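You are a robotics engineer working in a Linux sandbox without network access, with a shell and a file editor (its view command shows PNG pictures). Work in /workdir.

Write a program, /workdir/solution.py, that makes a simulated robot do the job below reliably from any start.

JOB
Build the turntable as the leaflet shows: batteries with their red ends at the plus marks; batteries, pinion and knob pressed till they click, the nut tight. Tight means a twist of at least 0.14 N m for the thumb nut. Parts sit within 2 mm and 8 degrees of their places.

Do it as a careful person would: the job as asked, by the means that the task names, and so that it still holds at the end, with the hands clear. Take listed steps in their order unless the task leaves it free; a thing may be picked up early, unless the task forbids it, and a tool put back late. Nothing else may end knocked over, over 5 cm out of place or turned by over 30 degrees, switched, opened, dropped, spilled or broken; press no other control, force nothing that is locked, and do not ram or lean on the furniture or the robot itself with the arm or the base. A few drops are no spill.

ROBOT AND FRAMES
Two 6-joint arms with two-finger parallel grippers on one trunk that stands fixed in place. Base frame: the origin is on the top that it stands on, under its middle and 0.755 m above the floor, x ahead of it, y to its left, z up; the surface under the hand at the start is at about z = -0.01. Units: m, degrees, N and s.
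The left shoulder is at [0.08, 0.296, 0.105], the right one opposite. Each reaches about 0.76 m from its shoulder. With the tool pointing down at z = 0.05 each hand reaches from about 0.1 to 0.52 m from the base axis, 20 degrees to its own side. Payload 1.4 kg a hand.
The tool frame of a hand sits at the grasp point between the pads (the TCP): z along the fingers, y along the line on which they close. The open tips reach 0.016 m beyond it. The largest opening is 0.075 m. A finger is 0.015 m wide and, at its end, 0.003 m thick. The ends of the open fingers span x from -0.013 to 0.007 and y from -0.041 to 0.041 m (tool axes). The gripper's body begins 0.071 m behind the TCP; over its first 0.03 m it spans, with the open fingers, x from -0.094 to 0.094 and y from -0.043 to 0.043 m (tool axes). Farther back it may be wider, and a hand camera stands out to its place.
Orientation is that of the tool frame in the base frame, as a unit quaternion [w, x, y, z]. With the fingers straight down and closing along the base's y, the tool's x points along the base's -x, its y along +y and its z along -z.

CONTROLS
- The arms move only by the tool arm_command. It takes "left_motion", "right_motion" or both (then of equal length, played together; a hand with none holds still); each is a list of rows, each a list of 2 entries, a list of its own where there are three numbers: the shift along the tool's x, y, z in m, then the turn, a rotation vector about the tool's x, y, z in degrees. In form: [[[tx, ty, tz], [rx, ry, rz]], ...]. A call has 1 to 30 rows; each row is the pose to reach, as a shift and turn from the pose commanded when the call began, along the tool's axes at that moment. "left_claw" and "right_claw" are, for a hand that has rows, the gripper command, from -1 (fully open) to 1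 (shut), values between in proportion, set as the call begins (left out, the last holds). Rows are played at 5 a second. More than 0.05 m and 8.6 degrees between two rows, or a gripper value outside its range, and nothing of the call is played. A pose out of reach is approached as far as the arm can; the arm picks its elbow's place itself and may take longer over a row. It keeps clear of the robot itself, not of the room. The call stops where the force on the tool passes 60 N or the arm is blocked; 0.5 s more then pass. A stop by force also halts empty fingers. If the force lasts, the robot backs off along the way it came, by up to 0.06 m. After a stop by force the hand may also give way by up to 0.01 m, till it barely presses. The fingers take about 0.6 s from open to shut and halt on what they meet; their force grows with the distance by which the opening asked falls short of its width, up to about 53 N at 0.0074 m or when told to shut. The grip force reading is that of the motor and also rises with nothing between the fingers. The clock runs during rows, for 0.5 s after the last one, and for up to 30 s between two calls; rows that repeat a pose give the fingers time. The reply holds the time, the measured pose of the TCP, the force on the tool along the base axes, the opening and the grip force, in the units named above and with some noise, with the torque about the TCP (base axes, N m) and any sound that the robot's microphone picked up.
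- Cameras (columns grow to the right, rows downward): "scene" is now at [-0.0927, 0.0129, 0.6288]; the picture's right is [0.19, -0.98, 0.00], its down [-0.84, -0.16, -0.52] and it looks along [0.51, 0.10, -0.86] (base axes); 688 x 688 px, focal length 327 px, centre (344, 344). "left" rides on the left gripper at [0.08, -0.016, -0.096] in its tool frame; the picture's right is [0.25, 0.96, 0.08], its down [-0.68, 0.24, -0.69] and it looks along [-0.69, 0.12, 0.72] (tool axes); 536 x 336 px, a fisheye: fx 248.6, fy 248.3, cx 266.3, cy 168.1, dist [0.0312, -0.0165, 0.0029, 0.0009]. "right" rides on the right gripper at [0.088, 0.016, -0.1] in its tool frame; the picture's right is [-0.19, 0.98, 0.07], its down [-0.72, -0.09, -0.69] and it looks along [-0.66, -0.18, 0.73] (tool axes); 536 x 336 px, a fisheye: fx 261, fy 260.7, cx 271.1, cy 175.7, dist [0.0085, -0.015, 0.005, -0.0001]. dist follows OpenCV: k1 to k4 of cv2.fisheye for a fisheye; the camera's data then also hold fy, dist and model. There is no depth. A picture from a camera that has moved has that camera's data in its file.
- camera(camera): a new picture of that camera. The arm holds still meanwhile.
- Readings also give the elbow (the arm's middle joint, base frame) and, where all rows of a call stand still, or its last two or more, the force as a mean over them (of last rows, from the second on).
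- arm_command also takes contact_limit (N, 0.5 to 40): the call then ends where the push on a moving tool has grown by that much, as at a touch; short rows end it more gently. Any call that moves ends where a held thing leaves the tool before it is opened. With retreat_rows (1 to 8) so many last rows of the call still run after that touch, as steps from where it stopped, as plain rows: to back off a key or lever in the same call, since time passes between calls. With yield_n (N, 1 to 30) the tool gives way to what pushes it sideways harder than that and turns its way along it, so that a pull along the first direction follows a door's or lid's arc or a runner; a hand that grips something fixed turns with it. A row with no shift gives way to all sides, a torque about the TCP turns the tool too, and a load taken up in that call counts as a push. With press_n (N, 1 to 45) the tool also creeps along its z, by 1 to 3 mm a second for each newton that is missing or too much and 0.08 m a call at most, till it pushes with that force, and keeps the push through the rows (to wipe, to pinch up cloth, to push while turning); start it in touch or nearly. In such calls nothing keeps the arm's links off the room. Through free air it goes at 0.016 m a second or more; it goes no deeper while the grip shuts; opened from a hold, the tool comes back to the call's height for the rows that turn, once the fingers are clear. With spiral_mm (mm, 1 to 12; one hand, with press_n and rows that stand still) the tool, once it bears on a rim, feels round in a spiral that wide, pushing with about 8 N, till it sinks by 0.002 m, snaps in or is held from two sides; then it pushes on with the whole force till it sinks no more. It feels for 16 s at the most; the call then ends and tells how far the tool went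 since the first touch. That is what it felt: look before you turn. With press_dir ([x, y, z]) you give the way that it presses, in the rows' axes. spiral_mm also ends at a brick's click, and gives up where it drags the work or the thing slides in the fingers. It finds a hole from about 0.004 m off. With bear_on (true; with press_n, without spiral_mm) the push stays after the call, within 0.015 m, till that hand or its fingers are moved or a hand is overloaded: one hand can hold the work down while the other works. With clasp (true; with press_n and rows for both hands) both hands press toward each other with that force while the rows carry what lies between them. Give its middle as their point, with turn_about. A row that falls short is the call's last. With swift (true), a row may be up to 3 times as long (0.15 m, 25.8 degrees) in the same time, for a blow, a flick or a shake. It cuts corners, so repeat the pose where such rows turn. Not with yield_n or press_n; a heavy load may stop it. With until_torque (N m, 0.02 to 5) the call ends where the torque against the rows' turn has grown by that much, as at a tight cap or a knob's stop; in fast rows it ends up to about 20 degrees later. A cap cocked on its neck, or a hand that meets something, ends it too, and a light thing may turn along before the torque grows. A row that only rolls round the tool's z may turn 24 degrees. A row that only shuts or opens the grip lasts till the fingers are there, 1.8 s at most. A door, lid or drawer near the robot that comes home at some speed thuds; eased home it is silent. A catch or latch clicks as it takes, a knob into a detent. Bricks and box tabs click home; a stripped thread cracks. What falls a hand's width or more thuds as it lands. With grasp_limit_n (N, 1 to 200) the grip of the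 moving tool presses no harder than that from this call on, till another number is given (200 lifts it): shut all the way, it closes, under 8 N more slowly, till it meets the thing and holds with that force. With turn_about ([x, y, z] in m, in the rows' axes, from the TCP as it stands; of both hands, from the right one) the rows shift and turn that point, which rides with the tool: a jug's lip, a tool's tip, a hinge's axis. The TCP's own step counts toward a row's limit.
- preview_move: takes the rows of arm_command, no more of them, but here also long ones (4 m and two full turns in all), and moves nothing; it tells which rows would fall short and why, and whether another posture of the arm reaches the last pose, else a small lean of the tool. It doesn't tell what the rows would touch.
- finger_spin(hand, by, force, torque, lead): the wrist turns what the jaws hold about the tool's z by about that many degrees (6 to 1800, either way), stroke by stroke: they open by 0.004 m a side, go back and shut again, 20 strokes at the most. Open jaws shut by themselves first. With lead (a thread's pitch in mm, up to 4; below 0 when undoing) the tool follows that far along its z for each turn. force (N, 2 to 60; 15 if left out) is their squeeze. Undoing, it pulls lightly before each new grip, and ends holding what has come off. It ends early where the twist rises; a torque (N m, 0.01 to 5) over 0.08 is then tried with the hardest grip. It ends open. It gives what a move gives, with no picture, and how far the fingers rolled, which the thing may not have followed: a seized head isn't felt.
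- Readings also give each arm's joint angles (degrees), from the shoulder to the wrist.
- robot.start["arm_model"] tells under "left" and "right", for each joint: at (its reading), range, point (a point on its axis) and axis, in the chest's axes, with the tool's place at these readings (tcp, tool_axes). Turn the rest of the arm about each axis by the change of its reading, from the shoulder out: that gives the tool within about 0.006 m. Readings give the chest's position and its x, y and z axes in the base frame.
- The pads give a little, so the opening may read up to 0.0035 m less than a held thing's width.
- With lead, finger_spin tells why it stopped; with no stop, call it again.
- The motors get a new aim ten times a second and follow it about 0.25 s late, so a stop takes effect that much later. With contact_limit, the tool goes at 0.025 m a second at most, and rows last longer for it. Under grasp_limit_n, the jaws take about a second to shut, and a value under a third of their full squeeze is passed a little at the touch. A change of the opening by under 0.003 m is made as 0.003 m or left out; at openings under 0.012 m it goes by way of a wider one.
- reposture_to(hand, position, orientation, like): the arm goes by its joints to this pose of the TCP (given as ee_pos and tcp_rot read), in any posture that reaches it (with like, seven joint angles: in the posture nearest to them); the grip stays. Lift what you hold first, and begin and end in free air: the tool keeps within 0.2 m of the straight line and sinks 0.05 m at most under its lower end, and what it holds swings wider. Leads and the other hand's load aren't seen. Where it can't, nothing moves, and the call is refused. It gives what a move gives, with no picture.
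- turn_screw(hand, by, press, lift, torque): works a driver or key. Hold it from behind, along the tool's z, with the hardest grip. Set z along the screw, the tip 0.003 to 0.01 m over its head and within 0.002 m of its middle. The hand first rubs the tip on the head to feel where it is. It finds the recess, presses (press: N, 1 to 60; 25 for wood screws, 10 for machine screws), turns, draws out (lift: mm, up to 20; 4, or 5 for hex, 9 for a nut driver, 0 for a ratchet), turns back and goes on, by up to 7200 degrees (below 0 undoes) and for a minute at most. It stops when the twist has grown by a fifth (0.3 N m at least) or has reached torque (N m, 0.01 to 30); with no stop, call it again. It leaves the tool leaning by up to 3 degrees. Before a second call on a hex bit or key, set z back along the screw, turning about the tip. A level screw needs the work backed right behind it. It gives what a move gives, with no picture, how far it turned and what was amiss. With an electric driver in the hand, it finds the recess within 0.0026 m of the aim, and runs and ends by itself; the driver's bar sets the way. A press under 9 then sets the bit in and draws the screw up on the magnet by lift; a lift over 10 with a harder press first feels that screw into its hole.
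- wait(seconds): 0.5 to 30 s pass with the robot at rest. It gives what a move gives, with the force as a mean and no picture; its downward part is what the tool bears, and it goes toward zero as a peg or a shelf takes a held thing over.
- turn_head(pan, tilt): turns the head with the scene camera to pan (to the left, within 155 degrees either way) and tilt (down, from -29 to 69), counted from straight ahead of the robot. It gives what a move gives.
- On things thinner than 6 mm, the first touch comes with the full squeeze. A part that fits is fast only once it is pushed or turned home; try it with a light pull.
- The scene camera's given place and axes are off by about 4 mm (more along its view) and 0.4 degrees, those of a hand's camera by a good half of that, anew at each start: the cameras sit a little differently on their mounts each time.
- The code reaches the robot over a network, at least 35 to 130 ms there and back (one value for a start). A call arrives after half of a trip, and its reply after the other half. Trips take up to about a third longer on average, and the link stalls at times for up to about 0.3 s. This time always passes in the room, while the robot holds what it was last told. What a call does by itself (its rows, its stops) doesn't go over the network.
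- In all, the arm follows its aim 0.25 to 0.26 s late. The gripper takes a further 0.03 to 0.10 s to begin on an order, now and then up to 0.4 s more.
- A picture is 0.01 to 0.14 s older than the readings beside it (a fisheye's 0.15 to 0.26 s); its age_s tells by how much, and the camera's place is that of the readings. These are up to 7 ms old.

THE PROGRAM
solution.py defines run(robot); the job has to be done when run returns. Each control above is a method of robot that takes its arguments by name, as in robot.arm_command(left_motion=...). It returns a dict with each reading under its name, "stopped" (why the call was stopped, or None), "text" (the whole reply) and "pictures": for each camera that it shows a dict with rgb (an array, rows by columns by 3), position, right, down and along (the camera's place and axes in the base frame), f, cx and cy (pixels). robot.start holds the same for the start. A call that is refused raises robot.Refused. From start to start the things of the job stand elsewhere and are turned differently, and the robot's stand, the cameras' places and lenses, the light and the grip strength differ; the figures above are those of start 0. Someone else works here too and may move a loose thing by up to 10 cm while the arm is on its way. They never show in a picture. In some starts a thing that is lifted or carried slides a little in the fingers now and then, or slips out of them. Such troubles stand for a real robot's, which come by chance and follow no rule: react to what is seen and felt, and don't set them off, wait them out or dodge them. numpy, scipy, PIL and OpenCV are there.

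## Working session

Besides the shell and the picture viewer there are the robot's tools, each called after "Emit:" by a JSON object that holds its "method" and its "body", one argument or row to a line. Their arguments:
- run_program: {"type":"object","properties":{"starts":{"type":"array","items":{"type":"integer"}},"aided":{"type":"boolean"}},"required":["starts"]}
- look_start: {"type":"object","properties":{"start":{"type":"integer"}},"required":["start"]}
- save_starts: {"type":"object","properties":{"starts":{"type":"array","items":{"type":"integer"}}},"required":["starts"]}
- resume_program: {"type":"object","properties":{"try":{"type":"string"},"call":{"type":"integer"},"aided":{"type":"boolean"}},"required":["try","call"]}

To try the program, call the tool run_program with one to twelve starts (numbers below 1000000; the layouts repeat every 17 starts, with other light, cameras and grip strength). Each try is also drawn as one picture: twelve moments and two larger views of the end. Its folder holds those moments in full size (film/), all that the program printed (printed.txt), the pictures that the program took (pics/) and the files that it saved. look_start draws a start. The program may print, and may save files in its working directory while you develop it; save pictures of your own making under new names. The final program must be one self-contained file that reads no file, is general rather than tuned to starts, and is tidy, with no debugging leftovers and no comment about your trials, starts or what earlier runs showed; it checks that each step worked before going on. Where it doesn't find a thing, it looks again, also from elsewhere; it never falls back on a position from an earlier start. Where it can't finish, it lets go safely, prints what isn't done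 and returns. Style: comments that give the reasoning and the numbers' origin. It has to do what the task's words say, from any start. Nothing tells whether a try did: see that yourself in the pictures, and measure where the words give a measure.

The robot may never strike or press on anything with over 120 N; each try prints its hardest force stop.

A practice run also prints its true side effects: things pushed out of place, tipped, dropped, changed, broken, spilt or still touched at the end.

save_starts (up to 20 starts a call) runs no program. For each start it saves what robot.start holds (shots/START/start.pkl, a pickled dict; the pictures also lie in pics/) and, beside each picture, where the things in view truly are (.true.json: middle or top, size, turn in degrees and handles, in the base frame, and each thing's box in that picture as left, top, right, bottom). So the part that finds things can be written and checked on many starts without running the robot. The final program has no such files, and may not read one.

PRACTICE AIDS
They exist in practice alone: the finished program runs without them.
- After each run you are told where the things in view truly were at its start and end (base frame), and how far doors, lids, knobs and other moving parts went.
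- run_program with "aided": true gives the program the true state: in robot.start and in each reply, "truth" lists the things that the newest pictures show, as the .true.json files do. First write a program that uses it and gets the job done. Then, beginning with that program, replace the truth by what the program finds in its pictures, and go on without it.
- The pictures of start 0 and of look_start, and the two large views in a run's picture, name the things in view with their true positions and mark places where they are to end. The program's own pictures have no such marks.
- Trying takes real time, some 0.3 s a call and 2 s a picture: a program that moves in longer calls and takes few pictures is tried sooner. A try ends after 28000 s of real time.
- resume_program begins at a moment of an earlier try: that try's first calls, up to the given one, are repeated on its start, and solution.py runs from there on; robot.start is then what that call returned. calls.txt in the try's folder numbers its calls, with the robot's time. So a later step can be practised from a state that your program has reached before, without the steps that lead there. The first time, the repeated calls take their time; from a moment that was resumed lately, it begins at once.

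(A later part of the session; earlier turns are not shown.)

Emit:
{"method": "run_program", "body": {
  "starts": [341,343,344,345,346,347,349,350,351,353,354,355]
}}

```text
start 341: the program ran to its end; ended at 1524 s after 1046 calls; force stops 0; side effects: none; picture: runs/076_start341/film.png
truly, at the start (base frame, m): motor middle [0.222, -0.169, 0.017], turned -23.0 degrees; blue gear middle [0.302, 0.289, 0.008], turned 42.0 degrees; yellow gear middle [0.295, 0.52, 0.008], turned 59.0 degrees; red gear middle [0.312, 0.416, 0.01], turned 83.0 degrees; ball post middle [0.241, 0.299, 0.024], turned -21.0 degrees; ball post middle [0.234, 0.343, 0.024], turned 42.0 degrees; ball post middle [0.211, 0.423, 0.024], turned -79.0 degrees; ball post middle [0.16, 0.507, 0.015], turned 77.0 degrees; platter middle [0.431, -0.347, 0.012], turned 42.0 degrees; pinion middle [0.35, -0.031, -0.002], turned 134.0 degrees; battery middle [0.303, -0.424, 0.008], turned 150.0 degrees; battery middle [0.207, -0.356, 0.008], turned -78.0 degrees; battery middle [0.377, -0.17, 0.008], turned -55.0 degrees; thumb nut middle [0.284, -0.314, 0.009], turned 37.0 degrees; speed knob middle [0.247, -0.445, 0.009], turned -131.0 degrees; turntable housing middle [0.33, 0.136, 0.044], turned -90.0 degrees
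truly, at the end (base frame, m): ball post middle [0.265, 0.199, 0.03], turned -15.0 degrees; platter middle [0.331, 0.136, 0.064], turned -115.0 degrees; battery middle [0.252, 0.138, 0.019], turned -90.0 degrees; thumb nut middle [0.33, 0.137, 0.084], turned -109.0 degrees; speed knob middle [0.245, 0.049, 0.051], turned 40.0 degrees; turntable leaflet middle [0.455, 0.455, 0.134], turned -90.0 degrees; turntable housing middle [0.33, 0.137, 0.044], turned -91.0 degrees; blue backdrop board middle [0.38, 0.093, 0.002], turned -90.0 degrees
The battery has clicked home.
The battery has clicked home.
The battery has clicked home.
The motor is in its place.
The pinion has clicked home.
The blue gear is in its place.
The yellow gear is in its place.
Trying again, as the red gear isn't between the fingers.
The red gear is in its place.
The ball post is in its place.
The ball post is in its place.
The ball post is in its place.
The ball post is in its place.
Trying again, as stopped in row 5 (left hand): the held thing left the tool; the commanded pose is now the measured one.
Trying again, as the platter has slipped out of the fingers.
The platter is in its place.
The speed knob has clicked home.
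The nut holds a twist that reads 0.52 N m.
The thumb nut is in its place.
The turntable is built.

start 343: the simulator could not run this start; take another

start 344: the simulator could not run this start; take another

start 345: the program ran to its end; ended at 1412 s after 975 calls; force stops 0; side effects: none; picture: runs/076_start345/film.png
truly, at the start (base frame, m): motor middle [0.234, -0.182, 0.019], turned 41.0 degrees; blue gear middle [0.269, 0.332, 0.01], turned 159.0 degrees; yellow gear middle [0.271, 0.554, 0.01], turned -147.0 degrees; red gear middle [0.296, 0.383, 0.011], turned -20.0 degrees; ball post middle [0.206, 0.323, 0.025], turned 130.0 degrees; ball post middle [0.226, 0.352, 0.025], turned -165.0 degrees; ball post middle [0.259, 0.44, 0.025], turned 140.0 degrees; ball post middle [0.328, 0.48, 0.025], turned 90.0 degrees; platter middle [0.41, -0.394, 0.014], turned 140.0 degrees; pinion middle [0.252, -0.007, 0.0], turned -14.0 degrees; battery middle [0.368, -0.1, 0.001], turned 60.0 degrees; battery middle [0.328, -0.006, 0.001], turned -29.0 degrees; battery middle [0.395, -0.037, 0.001], turned 131.0 degrees; thumb nut middle [0.178, -0.287, 0.01], turned -8.0 degrees; speed knob middle [0.161, -0.367, 0.011], turned 166.0 degrees; turntable housing middle [0.307, 0.143, 0.045], turned -94.0 degrees
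truly, at the end (base frame, m): motor middle [0.343, 0.191, 0.025], turned 104.0 degrees; ball post middle [0.237, 0.085, 0.031], turned 66.0 degrees; ball post middle [0.245, 0.209, 0.031], turned -10.0 degrees; platter middle [0.307, 0.142, 0.066], turned 151.0 degrees; battery middle [0.255, 0.146, 0.02], turned -94.0 degrees; battery middle [0.229, 0.148, 0.02], turned -93.0 degrees; thumb nut middle [0.307, 0.143, 0.085], turned -113.0 degrees; speed knob middle [0.218, 0.059, 0.053], turned -124.0 degrees; turntable leaflet middle [0.45, 0.454, 0.135], turned -94.0 degrees; turntable housing middle [0.307, 0.143, 0.045], turned -94.0 degrees; blue backdrop board middle [0.354, 0.097, 0.003], turned -94.0 degrees; carton leaflet middle [0.219, -0.344, -0.209], turned 176.0 degrees
The battery has clicked home.
The battery has clicked home.
The battery has clicked home.
The motor is in its place.
The pinion has clicked home.
The blue gear is in its place.
The yellow gear is in its place.
The red gear is in its place.
The ball post is in its place.
The ball post is in its place.
The ball post is in its place.
The ball post is in its place.
The platter is in its place.
The speed knob has clicked home.
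The nut holds a twist that reads 0.43 N m.
The thumb nut is in its place.
The turntable is built.

start 346: the simulator could not run this start; take another

start 347: the simulator could not run this start; take another

start 349: the simulator could not run this start; take another

start 350: the program ran to its end; ended at 1553 s after 1059 calls; force stops 0; side effects: none; picture: runs/076_start350/film.png
truly, at the start (base frame, m): motor middle [0.294, -0.146, 0.016], turned -113.0 degrees; blue gear middle [0.302, 0.33, 0.007], turned -14.0 degrees; yellow gear middle [0.293, 0.546, 0.007], turned -52.0 degrees; red gear middle [0.313, 0.43, 0.008], turned 46.0 degrees; ball post middle [0.257, 0.377, 0.022], turned 147.0 degrees; ball post middle [0.216, 0.421, 0.022], turned 39.0 degrees; ball post middle [0.244, 0.433, 0.022], turned -28.0 degrees; ball post middle [0.225, 0.526, 0.022], turned -35.0 degrees; platter middle [0.389, -0.34, 0.011], turned -152.0 degrees; pinion middle [0.123, -0.203, -0.003], turned 44.0 degrees; battery middle [0.494, -0.058, 0.007], turned 80.0 degrees; battery middle [0.2, -0.345, 0.007], turned 102.0 degrees; battery middle [0.442, -0.004, 0.007], turned -119.0 degrees; thumb nut middle [0.159, -0.359, 0.007], turned -18.0 degrees; speed knob middle [0.182, -0.279, 0.008], turned 125.0 degrees; turntable leaflet middle [0.457, 0.49, 0.132], turned -94.0 degrees
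truly, at the end (base frame, m): ball post middle [0.252, 0.245, 0.028], turned -103.0 degrees; platter middle [0.315, 0.179, 0.063], turned 62.0 degrees; battery middle [0.263, 0.182, 0.017], turned -93.0 degrees; battery middle [0.237, 0.184, 0.017], turned -94.0 degrees; thumb nut middle [0.315, 0.179, 0.082], turned 140.0 degrees; speed knob middle [0.225, 0.096, 0.05], turned 116.0 degrees; turntable leaflet middle [0.457, 0.49, 0.132], turned -94.0 degrees; turntable housing middle [0.315, 0.179, 0.042], turned -94.0 degrees; blue backdrop board middle [0.361, 0.133, 0.0], turned -94.0 degrees
The battery has clicked home.
The battery has clicked home.
The battery has clicked home.
Trying again, as the hand doesn't get down to the motor.
The motor is in its place.
The pinion has clicked home.
The blue gear is in its place.
The yellow gear is in its place.
The red gear is in its place.
The ball post is in its place.
The ball post is in its place.
The ball post is in its place.
Trying again, as the ball post isn't where it was.
The ball post is in its place.
The platter is in its place.
The speed knob has clicked home.
The nut holds a twist that reads 0.38 N m.
The thumb nut is in its place.
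The turntable is built.

start 351: the program ran to its end; ended at 1432 s after 964 calls; force stops 0; side effects: none; picture: runs/076_start351/film.png
truly, at the start (base frame, m): motor middle [0.18, -0.161, 0.02], turned -18.0 degrees; blue gear middle [0.262, 0.625, 0.011], turned -67.0 degrees; yellow gear middle [0.268, 0.348, 0.011], turned 95.0 degrees; red gear middle [0.265, 0.42, 0.013], turned -42.0 degrees; ball post middle [0.225, 0.36, 0.027], turned -55.0 degrees; ball post middle [0.165, 0.234, 0.018], turned 6.0 degrees; ball post middle [0.204, 0.435, 0.027], turned -119.0 degrees; ball post middle [0.128, 0.497, 0.018], turned -37.0 degrees; platter middle [0.421, -0.343, 0.015], turned 143.0 degrees; pinion middle [0.248, 0.02, 0.001], turned 7.0 degrees; battery middle [0.353, -0.021, 0.002], turned -10.0 degrees; battery middle [0.478, -0.056, 0.011], turned -147.0 degrees; battery middle [0.42, -0.04, 0.011], turned -111.0 degrees; thumb nut middle [0.189, -0.283, 0.012], turned 87.0 degrees; speed knob middle [0.164, -0.339, 0.012], turned -121.0 degrees; turntable housing middle [0.298, 0.167, 0.047], turned -92.0 degrees
truly, at the end (base frame, m): ball post middle [0.365, 0.227, 0.033], turned 57.0 degrees; ball post middle [0.233, 0.23, 0.033], turned -132.0 degrees; platter middle [0.297, 0.166, 0.067], turned 153.0 degrees; battery middle [0.219, 0.169, 0.021], turned -91.0 degrees; thumb nut middle [0.297, 0.167, 0.086], turned -24.0 degrees; speed knob middle [0.211, 0.08, 0.054], turned -69.0 degrees; turntable leaflet middle [0.429, 0.483, 0.137], turned -92.0 degrees; turntable housing middle [0.297, 0.167, 0.047], turned -92.0 degrees; blue backdrop board middle [0.346, 0.122, 0.005], turned -92.0 degrees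; carton leaflet middle [0.227, -0.323, -0.207], turned 178.0 degrees
The battery has clicked home.
The battery has clicked home.
The battery has clicked home.
The motor is in its place.
The pinion has clicked home.
The blue gear is in its place.
The yellow gear is in its place.
The red gear is in its place.
The ball post is in its place.
The ball post is in its place.
The ball post is in its place.
The ball post is in its place.
The platter is in its place.
The speed knob has clicked home.
The nut holds a twist that reads 0.43 N m.
The thumb nut is in its place.
The turntable is built.

start 353: the program ran to its end; ended at 2023 s after 1373 calls; force stops 0; side effects: none; picture: runs/076_start353/film.png
truly, at the start (base frame, m): motor middle [0.344, -0.035, 0.01], turned -77.0 degrees; blue gear middle [0.128, 0.507, 0.001], turned -66.0 degrees; red gear middle [0.345, 0.389, 0.011], turned 173.0 degrees; ball post middle [0.244, 0.319, 0.025], turned -162.0 degrees; ball post middle [0.265, 0.433, 0.025], turned -9.0 degrees; ball post middle [0.225, 0.474, 0.001], turned -97.0 degrees; ball post middle [0.222, 0.509, 0.016], turned 165.0 degrees; platter middle [0.369, -0.355, 0.014], turned 26.0 degrees; pinion middle [0.384, -0.019, 0.0], turned -105.0 degrees; battery middle [0.52, -0.041, 0.01], turned -46.0 degrees; battery middle [0.383, -0.105, 0.001], turned -101.0 degrees; battery middle [0.437, -0.096, 0.009], turned 4.0 degrees; thumb nut middle [0.272, -0.438, 0.01], turned -63.0 degrees; speed knob middle [0.147, -0.317, 0.003], turned 88.0 degrees; turntable housing middle [0.341, 0.149, 0.045], turned -96.0 degrees; blue backdrop board middle [0.386, 0.101, 0.003], turned -96.0 degrees
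truly, at the end (base frame, m): motor middle [0.379, 0.196, 0.025], turned -91.0 degrees; ball post middle [0.414, 0.204, 0.031], turned 142.0 degrees; ball post middle [0.283, 0.218, 0.031], turned 175.0 degrees; ball post middle [0.269, 0.095, 0.031], turned 64.0 degrees; platter middle [0.342, 0.148, 0.066], turned 150.0 degrees; battery middle [0.316, 0.152, 0.02], turned -96.0 degrees; battery middle [0.29, 0.155, 0.02], turned -96.0 degrees; thumb nut middle [0.342, 0.149, 0.085], turned 153.0 degrees; speed knob middle [0.249, 0.07, 0.053], turned 19.0 degrees; turntable leaflet middle [0.499, 0.454, 0.135], turned -96.0 degrees; turntable housing middle [0.342, 0.149, 0.045], turned -96.0 degrees; blue backdrop board middle [0.387, 0.101, 0.003], turned -96.0 degrees; carton leaflet middle [0.233, -0.334, -0.209], turned 174.0 degrees
The battery has clicked home.
Trying again, as the battery leaves the hand less room than it seemed.
The battery has clicked home.
The battery has clicked home.
The motor is in its place.
Trying again, as the pinion doesn't find its seat.
Trying again, as the pinion may be the wrong way up.
The pinion has clicked home.
The blue gear is in its place.
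The yellow gear is in its place.
The red gear is in its place.
The ball post is in its place.
The ball post is in its place.
The ball post is in its place.
Trying again, as the ball post isn't between the fingers.
Trying again, as the hand doesn't get down to the ball post.
Trying again, as stopped in row 6 (left hand): the held thing left the tool; the commanded pose is now the measured one.
Trying again, as the ball post has slipped out of the fingers.
The ball post is in its place.
The platter is in its place.
The speed knob has clicked home.
The nut holds a twist that reads 0.41 N m.
The thumb nut is in its place.
The turntable is built.

start 354: the program ran to its end; ended at 1402 s after 1014 calls; force stops 0; side effects: none; picture: runs/076_start354/film.png
truly, at the start (base frame, m): motor middle [0.153, -0.14, 0.018], turned 164.0 degrees; blue gear middle [0.307, 0.362, 0.009], turned 53.0 degrees; yellow gear middle [0.286, 0.58, 0.009], turned 109.0 degrees; red gear middle [0.303, 0.449, 0.01], turned 132.0 degrees; ball post middle [0.224, 0.37, 0.025], turned 99.0 degrees; ball post middle [0.251, 0.431, 0.025], turned 46.0 degrees; ball post middle [0.219, 0.465, 0.025], turned 19.0 degrees; ball post middle [0.138, 0.56, 0.016], turned 92.0 degrees; platter middle [0.377, -0.33, 0.013], turned -20.0 degrees; pinion middle [0.28, -0.067, -0.001], turned 178.0 degrees; battery middle [0.477, 0.066, 0.009], turned 91.0 degrees; battery middle [0.364, -0.066, 0.0], turned -42.0 degrees; battery middle [0.378, 0.02, 0.0], turned 170.0 degrees; thumb nut middle [0.2, -0.378, 0.009], turned -56.0 degrees; speed knob middle [0.159, -0.264, 0.01], turned -146.0 degrees; blue backdrop board middle [0.348, 0.154, 0.002], turned -94.0 degrees
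truly, at the end (base frame, m): ball post middle [0.241, 0.268, 0.031], turned 8.0 degrees; platter middle [0.302, 0.2, 0.065], turned -119.0 degrees; battery middle [0.224, 0.207, 0.019], turned -94.0 degrees; thumb nut middle [0.301, 0.201, 0.084], turned 156.0 degrees; speed knob middle [0.211, 0.119, 0.052], turned -7.0 degrees; turntable leaflet middle [0.448, 0.511, 0.134], turned -94.0 degrees; turntable housing middle [0.301, 0.201, 0.045], turned -95.0 degrees; blue backdrop board middle [0.348, 0.154, 0.002], turned -94.0 degrees
The battery has clicked home.
The battery has clicked home.
The battery has clicked home.
The motor is in its place.
The pinion has clicked home.
The blue gear is in its place.
The yellow gear is in its place.
The red gear is in its place.
The ball post is in its place.
The ball post is in its place.
The ball post is in its place.
The ball post is in its place.
The platter is in its place.
The speed knob has clicked home.
The nut holds a twist that reads 0.41 N m.
The thumb nut is in its place.
The turntable is built.

start 355: the program ran to its end; ended at 1296 s after 913 calls; force stops 0; side effects: none; picture: runs/076_start355/film.png
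truly, at the start (base frame, m): blue gear middle [0.072, 0.583, 0.001], turned -70.0 degrees; yellow gear middle [0.236, 0.394, 0.01], turned 74.0 degrees; red gear middle [0.243, 0.458, 0.012], turned 129.0 degrees; ball post middle [0.182, 0.376, 0.026], turned 33.0 degrees; ball post middle [0.16, 0.412, 0.026], turned 126.0 degrees; ball post middle [0.149, 0.451, 0.026], turned 88.0 degrees; ball post middle [0.221, 0.578, 0.026], turned 123.0 degrees; platter middle [0.421, -0.283, 0.014], turned 73.0 degrees; pinion middle [0.188, -0.034, 0.0], turned -94.0 degrees; battery middle [0.459, 0.073, 0.01], turned -25.0 degrees; battery middle [0.162, 0.053, 0.001], turned -78.0 degrees; battery middle [0.378, 0.009, 0.001], turned -6.0 degrees; thumb nut middle [0.22, -0.346, 0.011], turned -86.0 degrees; turntable leaflet middle [0.384, 0.547, 0.136], turned -86.0 degrees; turntable housing middle [0.282, 0.22, 0.046], turned -86.0 degrees; blue backdrop board middle [0.334, 0.18, 0.004], turned -86.0 degrees
truly, at the end (base frame, m): motor middle [0.31, 0.272, 0.025], turned 74.0 degrees; ball post middle [0.343, 0.286, 0.032], turned 6.0 degrees; ball post middle [0.211, 0.278, 0.032], turned 89.0 degrees; platter middle [0.281, 0.219, 0.066], turned -110.0 degrees; pinion middle [0.31, 0.272, 0.038], turned -35.0 degrees; battery middle [0.255, 0.218, 0.021], turned -87.0 degrees; battery middle [0.229, 0.217, 0.02], turned -87.0 degrees; thumb nut middle [0.281, 0.22, 0.086], turned 93.0 degrees; speed knob middle [0.202, 0.126, 0.053], turned 53.0 degrees; turntable leaflet middle [0.384, 0.547, 0.136], turned -86.0 degrees; turntable housing middle [0.281, 0.22, 0.046], turned -87.0 degrees; blue backdrop board middle [0.334, 0.18, 0.004], turned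 -86.0 degrees; carton leaflet middle [0.255, -0.275, -0.208], turned -176.0 degrees
The battery has clicked home.
The battery has clicked home.
The battery has clicked home.
The motor is in its place.
The pinion has clicked home.
The blue gear is in its place.
The yellow gear is in its place.
The red gear is in its place.
The ball post is in its place.
The ball post is in its place.
The ball post is in its place.
The ball post is in its place.
The platter is in its place.
The speed knob has clicked home.
The nut holds a twist that reads 0.40 N m.
The thumb nut is in its place.
The turntable is built.
```

```bash
cd /workdir; ls; wc -l solution.py; cmp solution.py dev/tidy_076.py && echo same; ls runs | tail -20
```

```text
dev
pics
runs
shots
solution.py
src
start0
2497 solution.py
same
073_start297
073_start298
073_start299
073_start301
073_start302
073_start309
073_start313
073_start322
075_start314
075_start318
075_start325
075_start335
075_start352
076_start341
076_start345
076_start350
076_start351
076_start353
076_start354
076_start355
```

Emit:
{"method": "run_program", "body": {
  "starts": [356,360,361,363,364,366,374,376]
}}

```text
start 356: the program ran to its end; ended at 1549 s after 1037 calls; force stops 0; side effects: none; picture: runs/077_start356/film.png
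truly, at the start (base frame, m): motor middle [0.122, -0.14, 0.011], turned -82.0 degrees; blue gear middle [0.124, 0.512, 0.002], turned 112.0 degrees; yellow gear middle [0.291, 0.332, 0.011], turned 89.0 degrees; red gear middle [0.291, 0.421, 0.013], turned -47.0 degrees; ball post middle [0.228, 0.37, 0.027], turned -102.0 degrees; ball post middle [0.248, 0.401, 0.027], turned 25.0 degrees; ball post middle [0.232, 0.443, 0.027], turned 29.0 degrees; ball post middle [0.315, 0.598, 0.027], turned 172.0 degrees; platter middle [0.392, -0.334, 0.015], turned -38.0 degrees; pinion middle [0.219, 0.015, 0.001], turned 175.0 degrees; battery middle [0.411, -0.169, 0.011], turned -72.0 degrees; battery middle [0.453, -0.029, 0.011], turned 65.0 degrees; battery middle [0.461, -0.151, 0.011], turned -167.0 degrees; thumb nut middle [0.211, -0.286, 0.012], turned -65.0 degrees; speed knob middle [0.197, -0.325, 0.012], turned -69.0 degrees; turntable housing middle [0.302, 0.17, 0.047], turned -93.0 degrees
truly, at the end (base frame, m): ball post middle [0.239, 0.235, 0.033], turned -136.0 degrees; platter middle [0.302, 0.169, 0.067], turned 149.0 degrees; thumb nut middle [0.302, 0.169, 0.087], turned 106.0 degrees; speed knob middle [0.213, 0.085, 0.054], turned 48.0 degrees; turntable leaflet middle [0.439, 0.484, 0.137], turned -93.0 degrees; turntable housing middle [0.302, 0.169, 0.047], turned -93.0 degrees; blue backdrop board middle [0.35, 0.125, 0.005], turned -93.0 degrees
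The battery has clicked home.
Trying again, as the battery leaves the hand less room than it seemed.
The battery has clicked home.
The battery has clicked home.
The motor is in its place.
The pinion has clicked home.
The blue gear is in its place.
The yellow gear is in its place.
The red gear is in its place.
The ball post is in its place.
The ball post is in its place.
The ball post is in its place.
The ball post is in its place.
The platter is in its place.
The speed knob has clicked home.
The nut holds a twist that reads 0.38 N m.
The thumb nut is in its place.
The turntable is built.

start 360: the program ran to its end; ended at 1412 s after 965 calls; force stops 0; side effects: none; picture: runs/077_start360/film.png
truly, at the start (base frame, m): motor middle [0.158, -0.159, 0.006], turned 79.0 degrees; blue gear middle [0.303, 0.336, 0.006], turned -69.0 degrees; yellow gear middle [0.29, 0.549, 0.006], turned -67.0 degrees; red gear middle [0.298, 0.402, 0.008], turned 101.0 degrees; ball post middle [0.243, 0.348, 0.022], turned 74.0 degrees; ball post middle [0.22, 0.294, 0.022], turned -37.0 degrees; ball post middle [0.242, 0.428, 0.022], turned 138.0 degrees; ball post middle [0.198, 0.448, 0.022], turned -27.0 degrees; platter middle [0.43, -0.371, 0.01], turned -149.0 degrees; pinion middle [0.196, -0.208, 0.005], turned 2.0 degrees; battery middle [0.188, -0.03, -0.003], turned 109.0 degrees; battery middle [0.378, -0.096, -0.003], turned 170.0 degrees; battery middle [0.372, -0.033, -0.003], turned -7.0 degrees; thumb nut middle [0.241, -0.414, 0.007], turned -168.0 degrees; speed knob middle [0.426, -0.205, 0.007], turned -69.0 degrees; turntable housing middle [0.313, 0.152, 0.042], turned -91.0 degrees
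truly, at the end (base frame, m): platter middle [0.312, 0.152, 0.062], turned 65.0 degrees; thumb nut middle [0.313, 0.153, 0.082], turned 35.0 degrees; speed knob middle [0.228, 0.065, 0.049], turned -102.0 degrees; turntable leaflet middle [0.441, 0.47, 0.132], turned -91.0 degrees; turntable housing middle [0.313, 0.153, 0.042], turned -91.0 degrees; blue backdrop board middle [0.362, 0.109, 0.0], turned -91.0 degrees
The battery has clicked home.
The battery has clicked home.
The battery has clicked home.
The motor is in its place.
The pinion has clicked home.
The blue gear is in its place.
The yellow gear is in its place.
The red gear is in its place.
The ball post is in its place.
The ball post is in its place.
The ball post is in its place.
The ball post is in its place.
The platter is in its place.
The speed knob has clicked home.
The nut holds a twist that reads 0.43 N m.
The thumb nut is in its place.
The turntable is built.

start 361: the program ran to its end; ended at 1456 s after 1021 calls; force stops 0; side effects: none; picture: runs/077_start361/film.png
truly, at the start (base frame, m): motor middle [0.298, 0.048, 0.008], turned -165.0 degrees; blue gear middle [0.224, 0.656, 0.008], turned 106.0 degrees; yellow gear middle [0.284, 0.378, 0.008], turned 151.0 degrees; red gear middle [0.289, 0.438, 0.01], turned -70.0 degrees; ball post middle [0.209, 0.39, 0.024], turned -82.0 degrees; ball post middle [0.186, 0.419, 0.024], turned 13.0 degrees; ball post middle [0.206, 0.443, 0.024], turned 46.0 degrees; ball post middle [0.201, 0.62, 0.024], turned -111.0 degrees; platter middle [0.395, -0.33, 0.012], turned -42.0 degrees; pinion middle [0.139, -0.206, -0.002], turned -98.0 degrees; battery middle [0.26, -0.378, 0.009], turned 140.0 degrees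; battery middle [0.472, -0.108, 0.009], turned -10.0 degrees; battery middle [0.376, -0.068, 0.0], turned -127.0 degrees; thumb nut middle [0.161, -0.356, 0.005], turned 165.0 degrees; speed knob middle [0.381, -0.01, 0.0], turned 85.0 degrees; turntable leaflet middle [0.425, 0.511, 0.134], turned -90.0 degrees
truly, at the end (base frame, m): ball post middle [0.234, 0.131, 0.03], turned -38.0 degrees; platter middle [0.301, 0.191, 0.064], turned 156.0 degrees; battery middle [0.222, 0.192, 0.019], turned -90.0 degrees; thumb nut middle [0.3, 0.192, 0.084], turned 2.0 degrees; speed knob middle [0.216, 0.103, 0.052], turned 71.0 degrees; turntable leaflet middle [0.425, 0.511, 0.134], turned -90.0 degrees; turntable housing middle [0.3, 0.192, 0.044], turned -90.0 degrees; blue backdrop board middle [0.35, 0.148, 0.002], turned -90.0 degrees
The battery has clicked home.
Trying again, as the battery isn't where it was.
The battery has clicked home.
The battery has clicked home.
The motor is in its place.
The pinion has clicked home.
The blue gear is in its place.
The yellow gear is in its place.
The red gear is in its place.
The ball post is in its place.
The ball post is in its place.
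The ball post is in its place.
The ball post is in its place.
The platter is in its place.
The speed knob has clicked home.
The nut holds a twist that reads 0.43 N m.
The thumb nut is in its place.
The turntable is built.

start 363: the program ran to its end; ended at 1397 s after 954 calls; force stops 0; side effects: none; picture: runs/077_start363/film.png
truly, at the start (base frame, m): motor middle [0.216, 0.027, 0.007], turned 94.0 degrees; blue gear middle [0.259, 0.613, 0.007], turned 42.0 degrees; yellow gear middle [0.293, 0.357, 0.007], turned -92.0 degrees; red gear middle [0.279, 0.456, 0.009], turned 46.0 degrees; ball post middle [0.191, 0.237, 0.023], turned 133.0 degrees; ball post middle [0.188, 0.439, 0.023], turned -144.0 degrees; ball post middle [0.189, 0.394, 0.023], turned -131.0 degrees; ball post middle [0.186, 0.559, 0.023], turned 111.0 degrees; platter middle [0.448, -0.3, 0.011], turned 122.0 degrees; pinion middle [0.16, -0.129, -0.003], turned 19.0 degrees; battery middle [0.395, -0.056, -0.002], turned 148.0 degrees; battery middle [0.194, -0.298, 0.006], turned 172.0 degrees; battery middle [0.51, 0.019, 0.007], turned 11.0 degrees; thumb nut middle [0.279, -0.349, 0.007], turned 161.0 degrees; speed knob middle [0.473, -0.023, 0.008], turned 135.0 degrees; blue backdrop board middle [0.363, 0.152, 0.0], turned -89.0 degrees
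truly, at the end (base frame, m): ball post middle [0.244, 0.254, 0.029], turned -90.0 degrees; platter middle [0.312, 0.193, 0.063], turned -23.0 degrees; battery middle [0.234, 0.191, 0.017], turned -89.0 degrees; thumb nut middle [0.312, 0.193, 0.082], turned 34.0 degrees; speed knob middle [0.23, 0.102, 0.05], turned 89.0 degrees; turntable leaflet middle [0.427, 0.516, 0.133], turned -89.0 degrees; turntable housing middle [0.312, 0.193, 0.043], turned -89.0 degrees; blue backdrop board middle [0.363, 0.152, 0.0], turned -89.0 degrees
The battery has clicked home.
The battery has clicked home.
The battery has clicked home.
The motor is in its place.
The pinion has clicked home.
The blue gear is in its place.
The yellow gear is in its place.
The red gear is in its place.
The ball post is in its place.
The ball post is in its place.
The ball post is in its place.
The ball post is in its place.
The platter is in its place.
The speed knob has clicked home.
The nut holds a twist that reads 0.36 N m.
The thumb nut is in its place.
The turntable is built.

start 364: the simulator could not run this start; take another

start 366: the program ran to its end; ended at 1385 s after 917 calls; force stops 0; side effects: none; picture: runs/077_start366/film.png
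truly, at the start (base frame, m): motor middle [0.332, 0.054, 0.01], turned -10.0 degrees; blue gear middle [0.172, 0.65, 0.01], turned 82.0 degrees; yellow gear middle [0.253, 0.368, 0.01], turned -70.0 degrees; red gear middle [0.246, 0.456, 0.011], turned 31.0 degrees; ball post middle [0.182, 0.372, 0.025], turned 116.0 degrees; ball post middle [0.176, 0.437, 0.025], turned 128.0 degrees; ball post middle [0.162, 0.482, 0.025], turned 65.0 degrees; ball post middle [0.183, 0.603, 0.025], turned -11.0 degrees; platter middle [0.43, -0.292, 0.014], turned 24.0 degrees; pinion middle [0.324, -0.13, 0.009], turned -8.0 degrees; battery middle [0.487, 0.024, 0.01], turned 4.0 degrees; battery middle [0.397, -0.064, 0.007], turned -86.0 degrees; battery middle [0.357, -0.018, 0.001], turned -98.0 degrees; thumb nut middle [0.231, -0.346, 0.01], turned 97.0 degrees; speed knob middle [0.236, -0.252, 0.011], turned -7.0 degrees; turntable leaflet middle [0.381, 0.547, 0.135], turned -85.0 degrees
truly, at the end (base frame, m): ball post middle [0.355, 0.163, 0.031], turned 56.0 degrees; ball post middle [0.224, 0.152, 0.031], turned -28.0 degrees; platter middle [0.285, 0.22, 0.066], turned 161.0 degrees; battery middle [0.207, 0.213, 0.02], turned -86.0 degrees; thumb nut middle [0.285, 0.219, 0.085], turned -59.0 degrees; speed knob middle [0.208, 0.124, 0.053], turned 76.0 degrees; turntable leaflet middle [0.381, 0.547, 0.135], turned -85.0 degrees; turntable housing middle [0.285, 0.219, 0.045], turned -85.0 degrees; blue backdrop board middle [0.338, 0.18, 0.003], turned -85.0 degrees
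The battery has clicked home.
The battery has clicked home.
The battery has clicked home.
The motor is in its place.
The pinion has clicked home.
The blue gear is in its place.
The yellow gear is in its place.
The red gear is in its place.
The ball post is in its place.
The ball post is in its place.
The ball post is in its place.
The ball post is in its place.
The platter is in its place.
Trying again, as the speed knob isn't where it was.
The speed knob has clicked home.
The nut holds a twist that reads 0.40 N m.
The thumb nut is in its place.
The turntable is built.

start 374: the program ran to its end; ended at 1762 s after 1105 calls; force stops 0; side effects: none; picture: runs/077_start374/film.png
truly, at the start (base frame, m): motor middle [0.269, 0.044, 0.006], turned 108.0 degrees; blue gear middle [0.03, 0.529, -0.003], turned -86.0 degrees; yellow gear middle [0.256, 0.361, 0.006], turned 21.0 degrees; red gear middle [0.24, 0.456, 0.008], turned -11.0 degrees; ball post middle [0.162, 0.052, 0.013], turned 113.0 degrees; ball post middle [0.177, 0.381, 0.022], turned 61.0 degrees; ball post middle [0.191, 0.437, 0.022], turned 87.0 degrees; ball post middle [0.102, 0.497, -0.002], turned -85.0 degrees; platter middle [0.436, -0.319, 0.01], turned 137.0 degrees; pinion middle [0.247, -0.011, -0.004], turned -47.0 degrees; battery middle [0.458, -0.107, 0.006], turned 42.0 degrees; battery middle [0.237, -0.413, 0.006], turned -1.0 degrees; battery middle [0.33, 0.047, -0.003], turned 174.0 degrees; thumb nut middle [0.204, -0.352, 0.007], turned -64.0 degrees; speed knob middle [0.435, -0.183, 0.007], turned -17.0 degrees; turntable housing middle [0.283, 0.191, 0.042], turned -85.0 degrees
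truly, at the end (base frame, m): ball post middle [0.211, 0.248, 0.028], turned -62.0 degrees; platter middle [0.282, 0.191, 0.062], turned -21.0 degrees; thumb nut middle [0.282, 0.191, 0.081], turned 137.0 degrees; speed knob middle [0.205, 0.096, 0.049], turned -76.0 degrees; turntable leaflet middle [0.379, 0.52, 0.132], turned -85.0 degrees; turntable housing middle [0.282, 0.191, 0.042], turned -86.0 degrees; blue backdrop board middle [0.336, 0.152, 0.0], turned -85.0 degrees
The battery has clicked home.
The battery has clicked home.
The battery has clicked home.
The motor is in its place.
The pinion has clicked home.
The blue gear is in its place.
The yellow gear is in its place.
Trying again, as the red gear isn't where it was.
The red gear is in its place.
The ball post is in its place.
The ball post is in its place.
The ball post is in its place.
The ball post is in its place.
The platter is in its place.
The speed knob has clicked home.
The nut holds a twist that reads 0.44 N m.
The thumb nut is in its place.
The turntable is built.

start 376: the simulator could not run this start; take another
```

```bash
cd /workdir; cmp solution.py dev/tidy_076.py && echo same; ls runs/077_start374 runs/077_start374/film; ls runs/077_start374/pics | wc -l; ls runs/077_start374/pics | grep scene | grep png | tr '\n' ' '
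```

```text
same
runs/077_start374:
calls.txt
film
film.png
pics
printed.txt
solution.py

runs/077_start374/film:
00_0s.png
01_52s.png
02_90s.png
03_154s.png
04_269s.png
05_414s.png
06_641s.png
07_834s.png
08_1032s.png
09_1269s.png
10_1484s.png
11_1762s.png
560
000_scene.png # Notes (dev)
```

View /workdir/runs/077_start374/film.png

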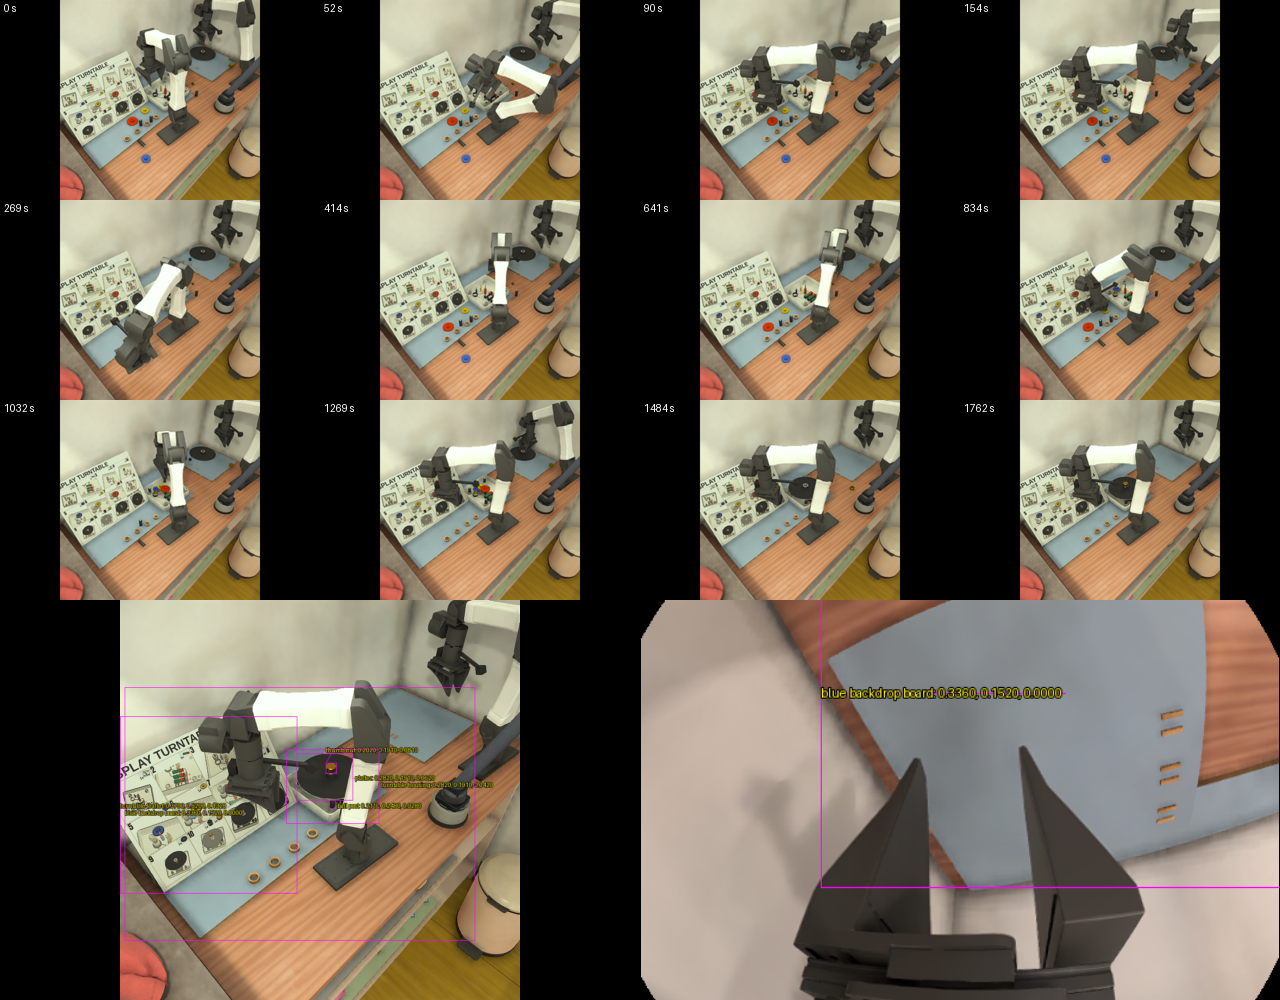

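```bash
cd /workdir; ls runs/077_start374/pics | head -12; cat runs/077_start374/pics/$(ls runs/077_start374/pics | grep json | sed -n 20p); echo; head -5 runs/077_start374/calls.txt | cut -c1-200; grep -n camera runs/077_start374/calls.txt | sed -n '1,5p' | cut -c1-200; cat runs/077_start374/printed.txt | head -30; ls dev
```

```text
000_left.json
000_left.png
000_right.json
000_right.png
000_scene.json
000_scene.png
002_left.json
002_left.png
004_right.json
004_right.png
007_left.json
007_left.png
{"position": [0.1427, 0.2272, 0.2491], "right": [0.3613, 0.9324, 0.0055], "down": [0.7094, -0.2787, 0.6474], "along": [0.6052, -0.23, -0.7621], "f": 272.9, "cx": 255.5, "cy": 159.4, "fy": 272.7, "dist": [-0.0139, -0.0142, 0.0075, 0.0009], "model": "fisheye", "age_s": 0.212}
1 1.0 s arm_command
2 1.2 s camera
3 2.9 s arm_command
4 3.0 s camera
5 5.5 s arm_command
2:2 1.2 s camera
4:4 3.0 s camera
6:6 5.6 s camera
8:8 7.3 s camera
10:10 9.1 s camera
The battery has clicked home.
The battery has clicked home.
The battery has clicked home.
The motor is in its place.
The pinion has clicked home.
The blue gear is in its place.
The yellow gear is in its place.
Trying again, as the red gear isn't where it was.
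The red gear is in its place.
The ball post is in its place.
The ball post is in its place.
The ball post is in its place.
The ball post is in its place.
The platter is in its place.
The speed knob has clicked home.
The nut holds a twist that reads 0.44 N m.
The thumb nut is in its place.
The turntable is built.
__pycache__
ba.py
big.py
build.py
calib.pkl
cam0.py
cands.pkl
core0.py
crop.py
dr.py
ed.py
ends.py
ends2.py
ends3.py
exp.py
exp2.py
fat
fitf.py
fith.py
fith2.py
fitp.py
geo.py
gr.py
hook.py
housing.pkl
hz.py
k0.py
kin.py
l
lay.py
lg
li
lib.py
lp
mc.py
mont.py
near.py
odd
off.py
old_src
ov.py
pic.py
pk.py
pk2.py
press.py
recal.py
replay.py
scan.py
selfa.py
selfb.py
selfc.py
selfd.py
selfe.py
selff.py
sfm.py
slices.py
slips.py
sm.py
src_v10
src_v11
src_v12
src_v13
src_v14
src_v15
src_v16
src_v17
src_v18
src_v19
src_v2
src_v3
src_v4
src_v5
src_v6
src_v7
src_v8
src_v9
stiff.py
stub
t15.py
t16.py
t17.py
t18.py
tb.py
tbig.py
tf.py
tf.sh
tidy_073.py
tidy_076.py
tidy_v12.py
tp.py
tr
tt.py
v1.py
v2.py
```

```bash
cd /workdir; sed -n 1,200p solution.py
```

```text
"""Builds the display turntable.

Parts are found by fitting models of them to the hand cameras' pictures, after the arms have been calibrated
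on the housing. Each part is brought to its seat in the leaflet's order, felt in, and pressed or screwed home.
A click, a picture or the twist tells that it sits. A part that has been moved or has fallen is looked for again.
"""
import contextlib
import functools
import heapq
import itertools
import re

import cv2
import numpy as np
from scipy.optimize import least_squares
from scipy.spatial import ConvexHull, KDTree
from scipy.spatial.transform import Rotation

cv2.setNumThreads(1)

MM = 0.001
UP = np.array([0.0, 0.0, 1.0])


# ----------------------------------------------------------------------------
# Poses are 4 x 4 matrices; lengths are in m and angles in degrees.
# ----------------------------------------------------------------------------

def shift(x=0.0, y=0.0, z=0.0):
    pose = np.eye(4)
    pose[:3, 3] = x, y, z
    return pose


def turn(x=0.0, y=0.0, z=0.0):
    """The turn by the rotation vector (x, y, z)."""
    pose = np.eye(4)
    pose[:3, :3] = cv2.Rodrigues(np.radians([x, y, z], dtype=float))[0]
    return pose


def inverse(pose):
    out = np.eye(4)
    out[:3, :3] = pose[:3, :3].T
    out[:3, 3] = -pose[:3, 3] @ pose[:3, :3]
    return out


def apply(pose, points):
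    return np.asarray(points) @ pose[:3, :3].T + pose[:3, 3]


def placed(pose, position):
    """The same orientation at another position."""
    out = pose.copy()
    out[:3, 3] = position
    return out


def about(point, rotation):
    """The rotation, made about a point instead of the origin."""
    return placed(rotation, point - apply(rotation, point))


def nudged(pose, step):
    """The pose shifted by step[:3] (mm) and turned by step[3:], in its own axes."""
    return pose @ placed(turn(*step[3:]), np.asarray(step[:3]) * MM)


def difference(pose, other):
    """The step for nudged() that leads from pose to other."""
    step = inverse(pose) @ other
    return np.r_[step[:3, 3] / MM, Rotation.from_matrix(step[:3, :3]).as_rotvec(degrees=True)]


def length(vectors):
    return np.sqrt(np.einsum("...i,...i", vectors, vectors))


def unit(vectors):
    return vectors / np.maximum(length(vectors), 1e-12)[..., None]


def heading(vector):
    return np.degrees(np.arctan2(vector[1], vector[0]))


def angle_between(a, b):
    return np.degrees(np.arctan2(length(np.cross(a, b)), np.dot(a, b)))


def swing(a, b):
    """The shortest turn that takes direction a to direction b."""
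    axis = np.cross(a, b)
    if length(axis) < 1e-9:
        axis = np.cross(a, [0.6, 0.8, 0.0])
    return turn(*unit(axis) * angle_between(a, b))


def wobble(deviations, pose):
    """The covariance of a step of this pose, if the outer frame takes steps with these standard deviations."""
    moves = np.array([100 * difference(pose, nudged(np.eye(4), step / 100) @ pose) for step in np.diag(deviations)])
    return moves.T @ moves


def spread(xy, z, tilt, spin, pose=np.eye(4), centre=(0, 0, 0)):
    """The same for steps along the outer axes, with the turns made about a point of the pose."""
    return wobble([xy, xy, z, tilt, tilt, spin], shift(*-apply(pose, centre)) @ pose)


# ----------------------------------------------------------------------------
# Solid models: tubes and convex blocks that can be ray-cast and outlined.
# ----------------------------------------------------------------------------

class Tube:
    """An upright cylinder, hollow if it has a bore. Sizes are given in mm. A lid is of bright metal."""

    def __init__(self, radius, bottom, top, colour, at=(0, 0), bore=0, lid=None, outlined=True):
        self.radius, self.bore = radius * MM, bore * MM
        self.bottom, self.top = bottom * MM, top * MM
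        self.centre = np.array([at[0], at[1], 0]) * MM
        self.low = self.centre + np.array([-radius, -radius, bottom]) * MM
        self.high = self.centre + np.array([radius, radius, top]) * MM
        self.outlined, self.mirrors = outlined, lid is not None
        # The light comes from above: walls are dimmer than tops, bores dimmer still.
        colour = np.array(colour, float)
        self.shades = np.array([0.8 * colour, colour if lid is None else lid, 0.55 * colour])

    def cast(self, eye, rays, lying):
        """Distance to the first hit along each ray (inf for none) and the colour there."""
        eye = eye - self.centre
        a = np.maximum(rays[:, 0] ** 2 + rays[:, 1] ** 2, 1e-12)
        b = rays[:, :2] @ eye[:2]
        c = eye[:2] @ eye[:2]
        hits = np.full((3, len(rays)), np.inf)
        for face, radius, root in ((0, self.radius, -1), (2, self.bore, 1)):
            if radius:
                square = b * b - a * (c - radius ** 2)
                t = (root * np.sqrt(np.maximum(square, 0)) - b) / a
                z = eye[2] + t * rays[:, 2]
                good = (square > 0) & (t > 0) & (z > self.bottom) & (z < self.top)
                hits[face, good] = t[good]
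        if not self.bottom < eye[2] < self.top:
            t = (np.clip(eye[2], self.bottom, self.top) - eye[2]) / (rays[:, 2] + 1e-12)
            square = c + t * (2 * b + t * a)
            good = (t > 0) & (square < self.radius ** 2) & (square >= self.bore ** 2)
            hits[1, good] = t[good]
        # Bright metal mirrors the ceiling on whichever face is up.
        shades = self.shades[[1, 0, 2]] if lying and self.mirrors else self.shades
        return hits.min(0), shades[hits.argmin(0)]

    def outline(self, eye, spacing):
        """Points and tangents along the rims and the two silhouette lines."""
        points, tangents = [], []
        for radius in filter(None, (self.radius, self.bore)):
            ring = circle(6.3 * radius / spacing)
            for z in (self.bottom, self.top):
                points.append(self.centre + radius * ring + z * UP)
                tangents.append(np.cross(UP, ring))
        toward = (eye - self.centre)[:2]
        if length(toward) > 1.05 * self.radius:
            heights = self.bottom + fractions(self.top - self.bottom, spacing) * (self.top - self.bottom)
            for side in (-1, 1):
                at = np.arctan2(toward[1], toward[0]) + side * np.arccos(self.radius / length(toward))
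                foot = self.centre + self.radius * np.array([np.cos(at), np.sin(at), 0])
                points.append(foot + heights[:, None] * UP)
                tangents.append(np.tile(UP, (len(heights), 1)))
        return np.vstack(points), np.vstack(tangents)

    def skin(self, spacing):
        """Points all over the wall and the two ends."""
        rings = [(self.radius, z) for z in steps(self.bottom, self.top, spacing)]
        rings += [(r, z) for r in steps(self.bore, self.radius, spacing)[:-1] for z in (self.bottom, self.top)]
        return np.vstack([self.centre + r * circle(6.3 * r / spacing) + z * UP for r, z in rings])


class Block:
    """The convex hull of some corners, given in mm."""

    def __init__(self, corners, colour, outlined=True):
        self.corners = np.array(corners, float) * MM
        self.low, self.high = self.corners.min(0), self.corners.max(0)
        self.outlined, self.mirrors = outlined, False
        hull = ConvexHull(self.corners)
        self.planes = np.unique(hull.equations.round(7), axis=0)
        self.shades = np.outer(np.where(self.planes[:, 2] > 0.9, 1.0, 0.8), colour)
        # The bounding box's planes keep distances from coming out far too small beyond sharp edges.
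        self.bounds = np.r_[self.planes, np.c_[np.eye(3), -self.high], np.c_[-np.eye(3), self.low]]
        # Creases of under 20 degrees make no edge in a picture.
        self.edges = {tuple(sorted(set(hull.simplices[i]) & set(hull.simplices[j])))
                      for i, others in enumerate(hull.neighbors) for j in others
                      if hull.equations[i, :3] @ hull.equations[j, :3] < 0.94}

    def cast(self, eye, rays, lying):
        rate = self.planes[:, :3] @ rays.T + 1e-12
        t = -(self.planes[:, :3] @ eye + self.planes[:, 3])[:, None] / rate
        entries = np.where(rate < 0, t, -np.inf)
        enter, leave = entries.max(0), np.where(rate > 0, t, np.inf).min(0)
        return np.where((enter < leave) & (enter > 0), enter, np.inf), self.shades[entries.argmax(0)]
```

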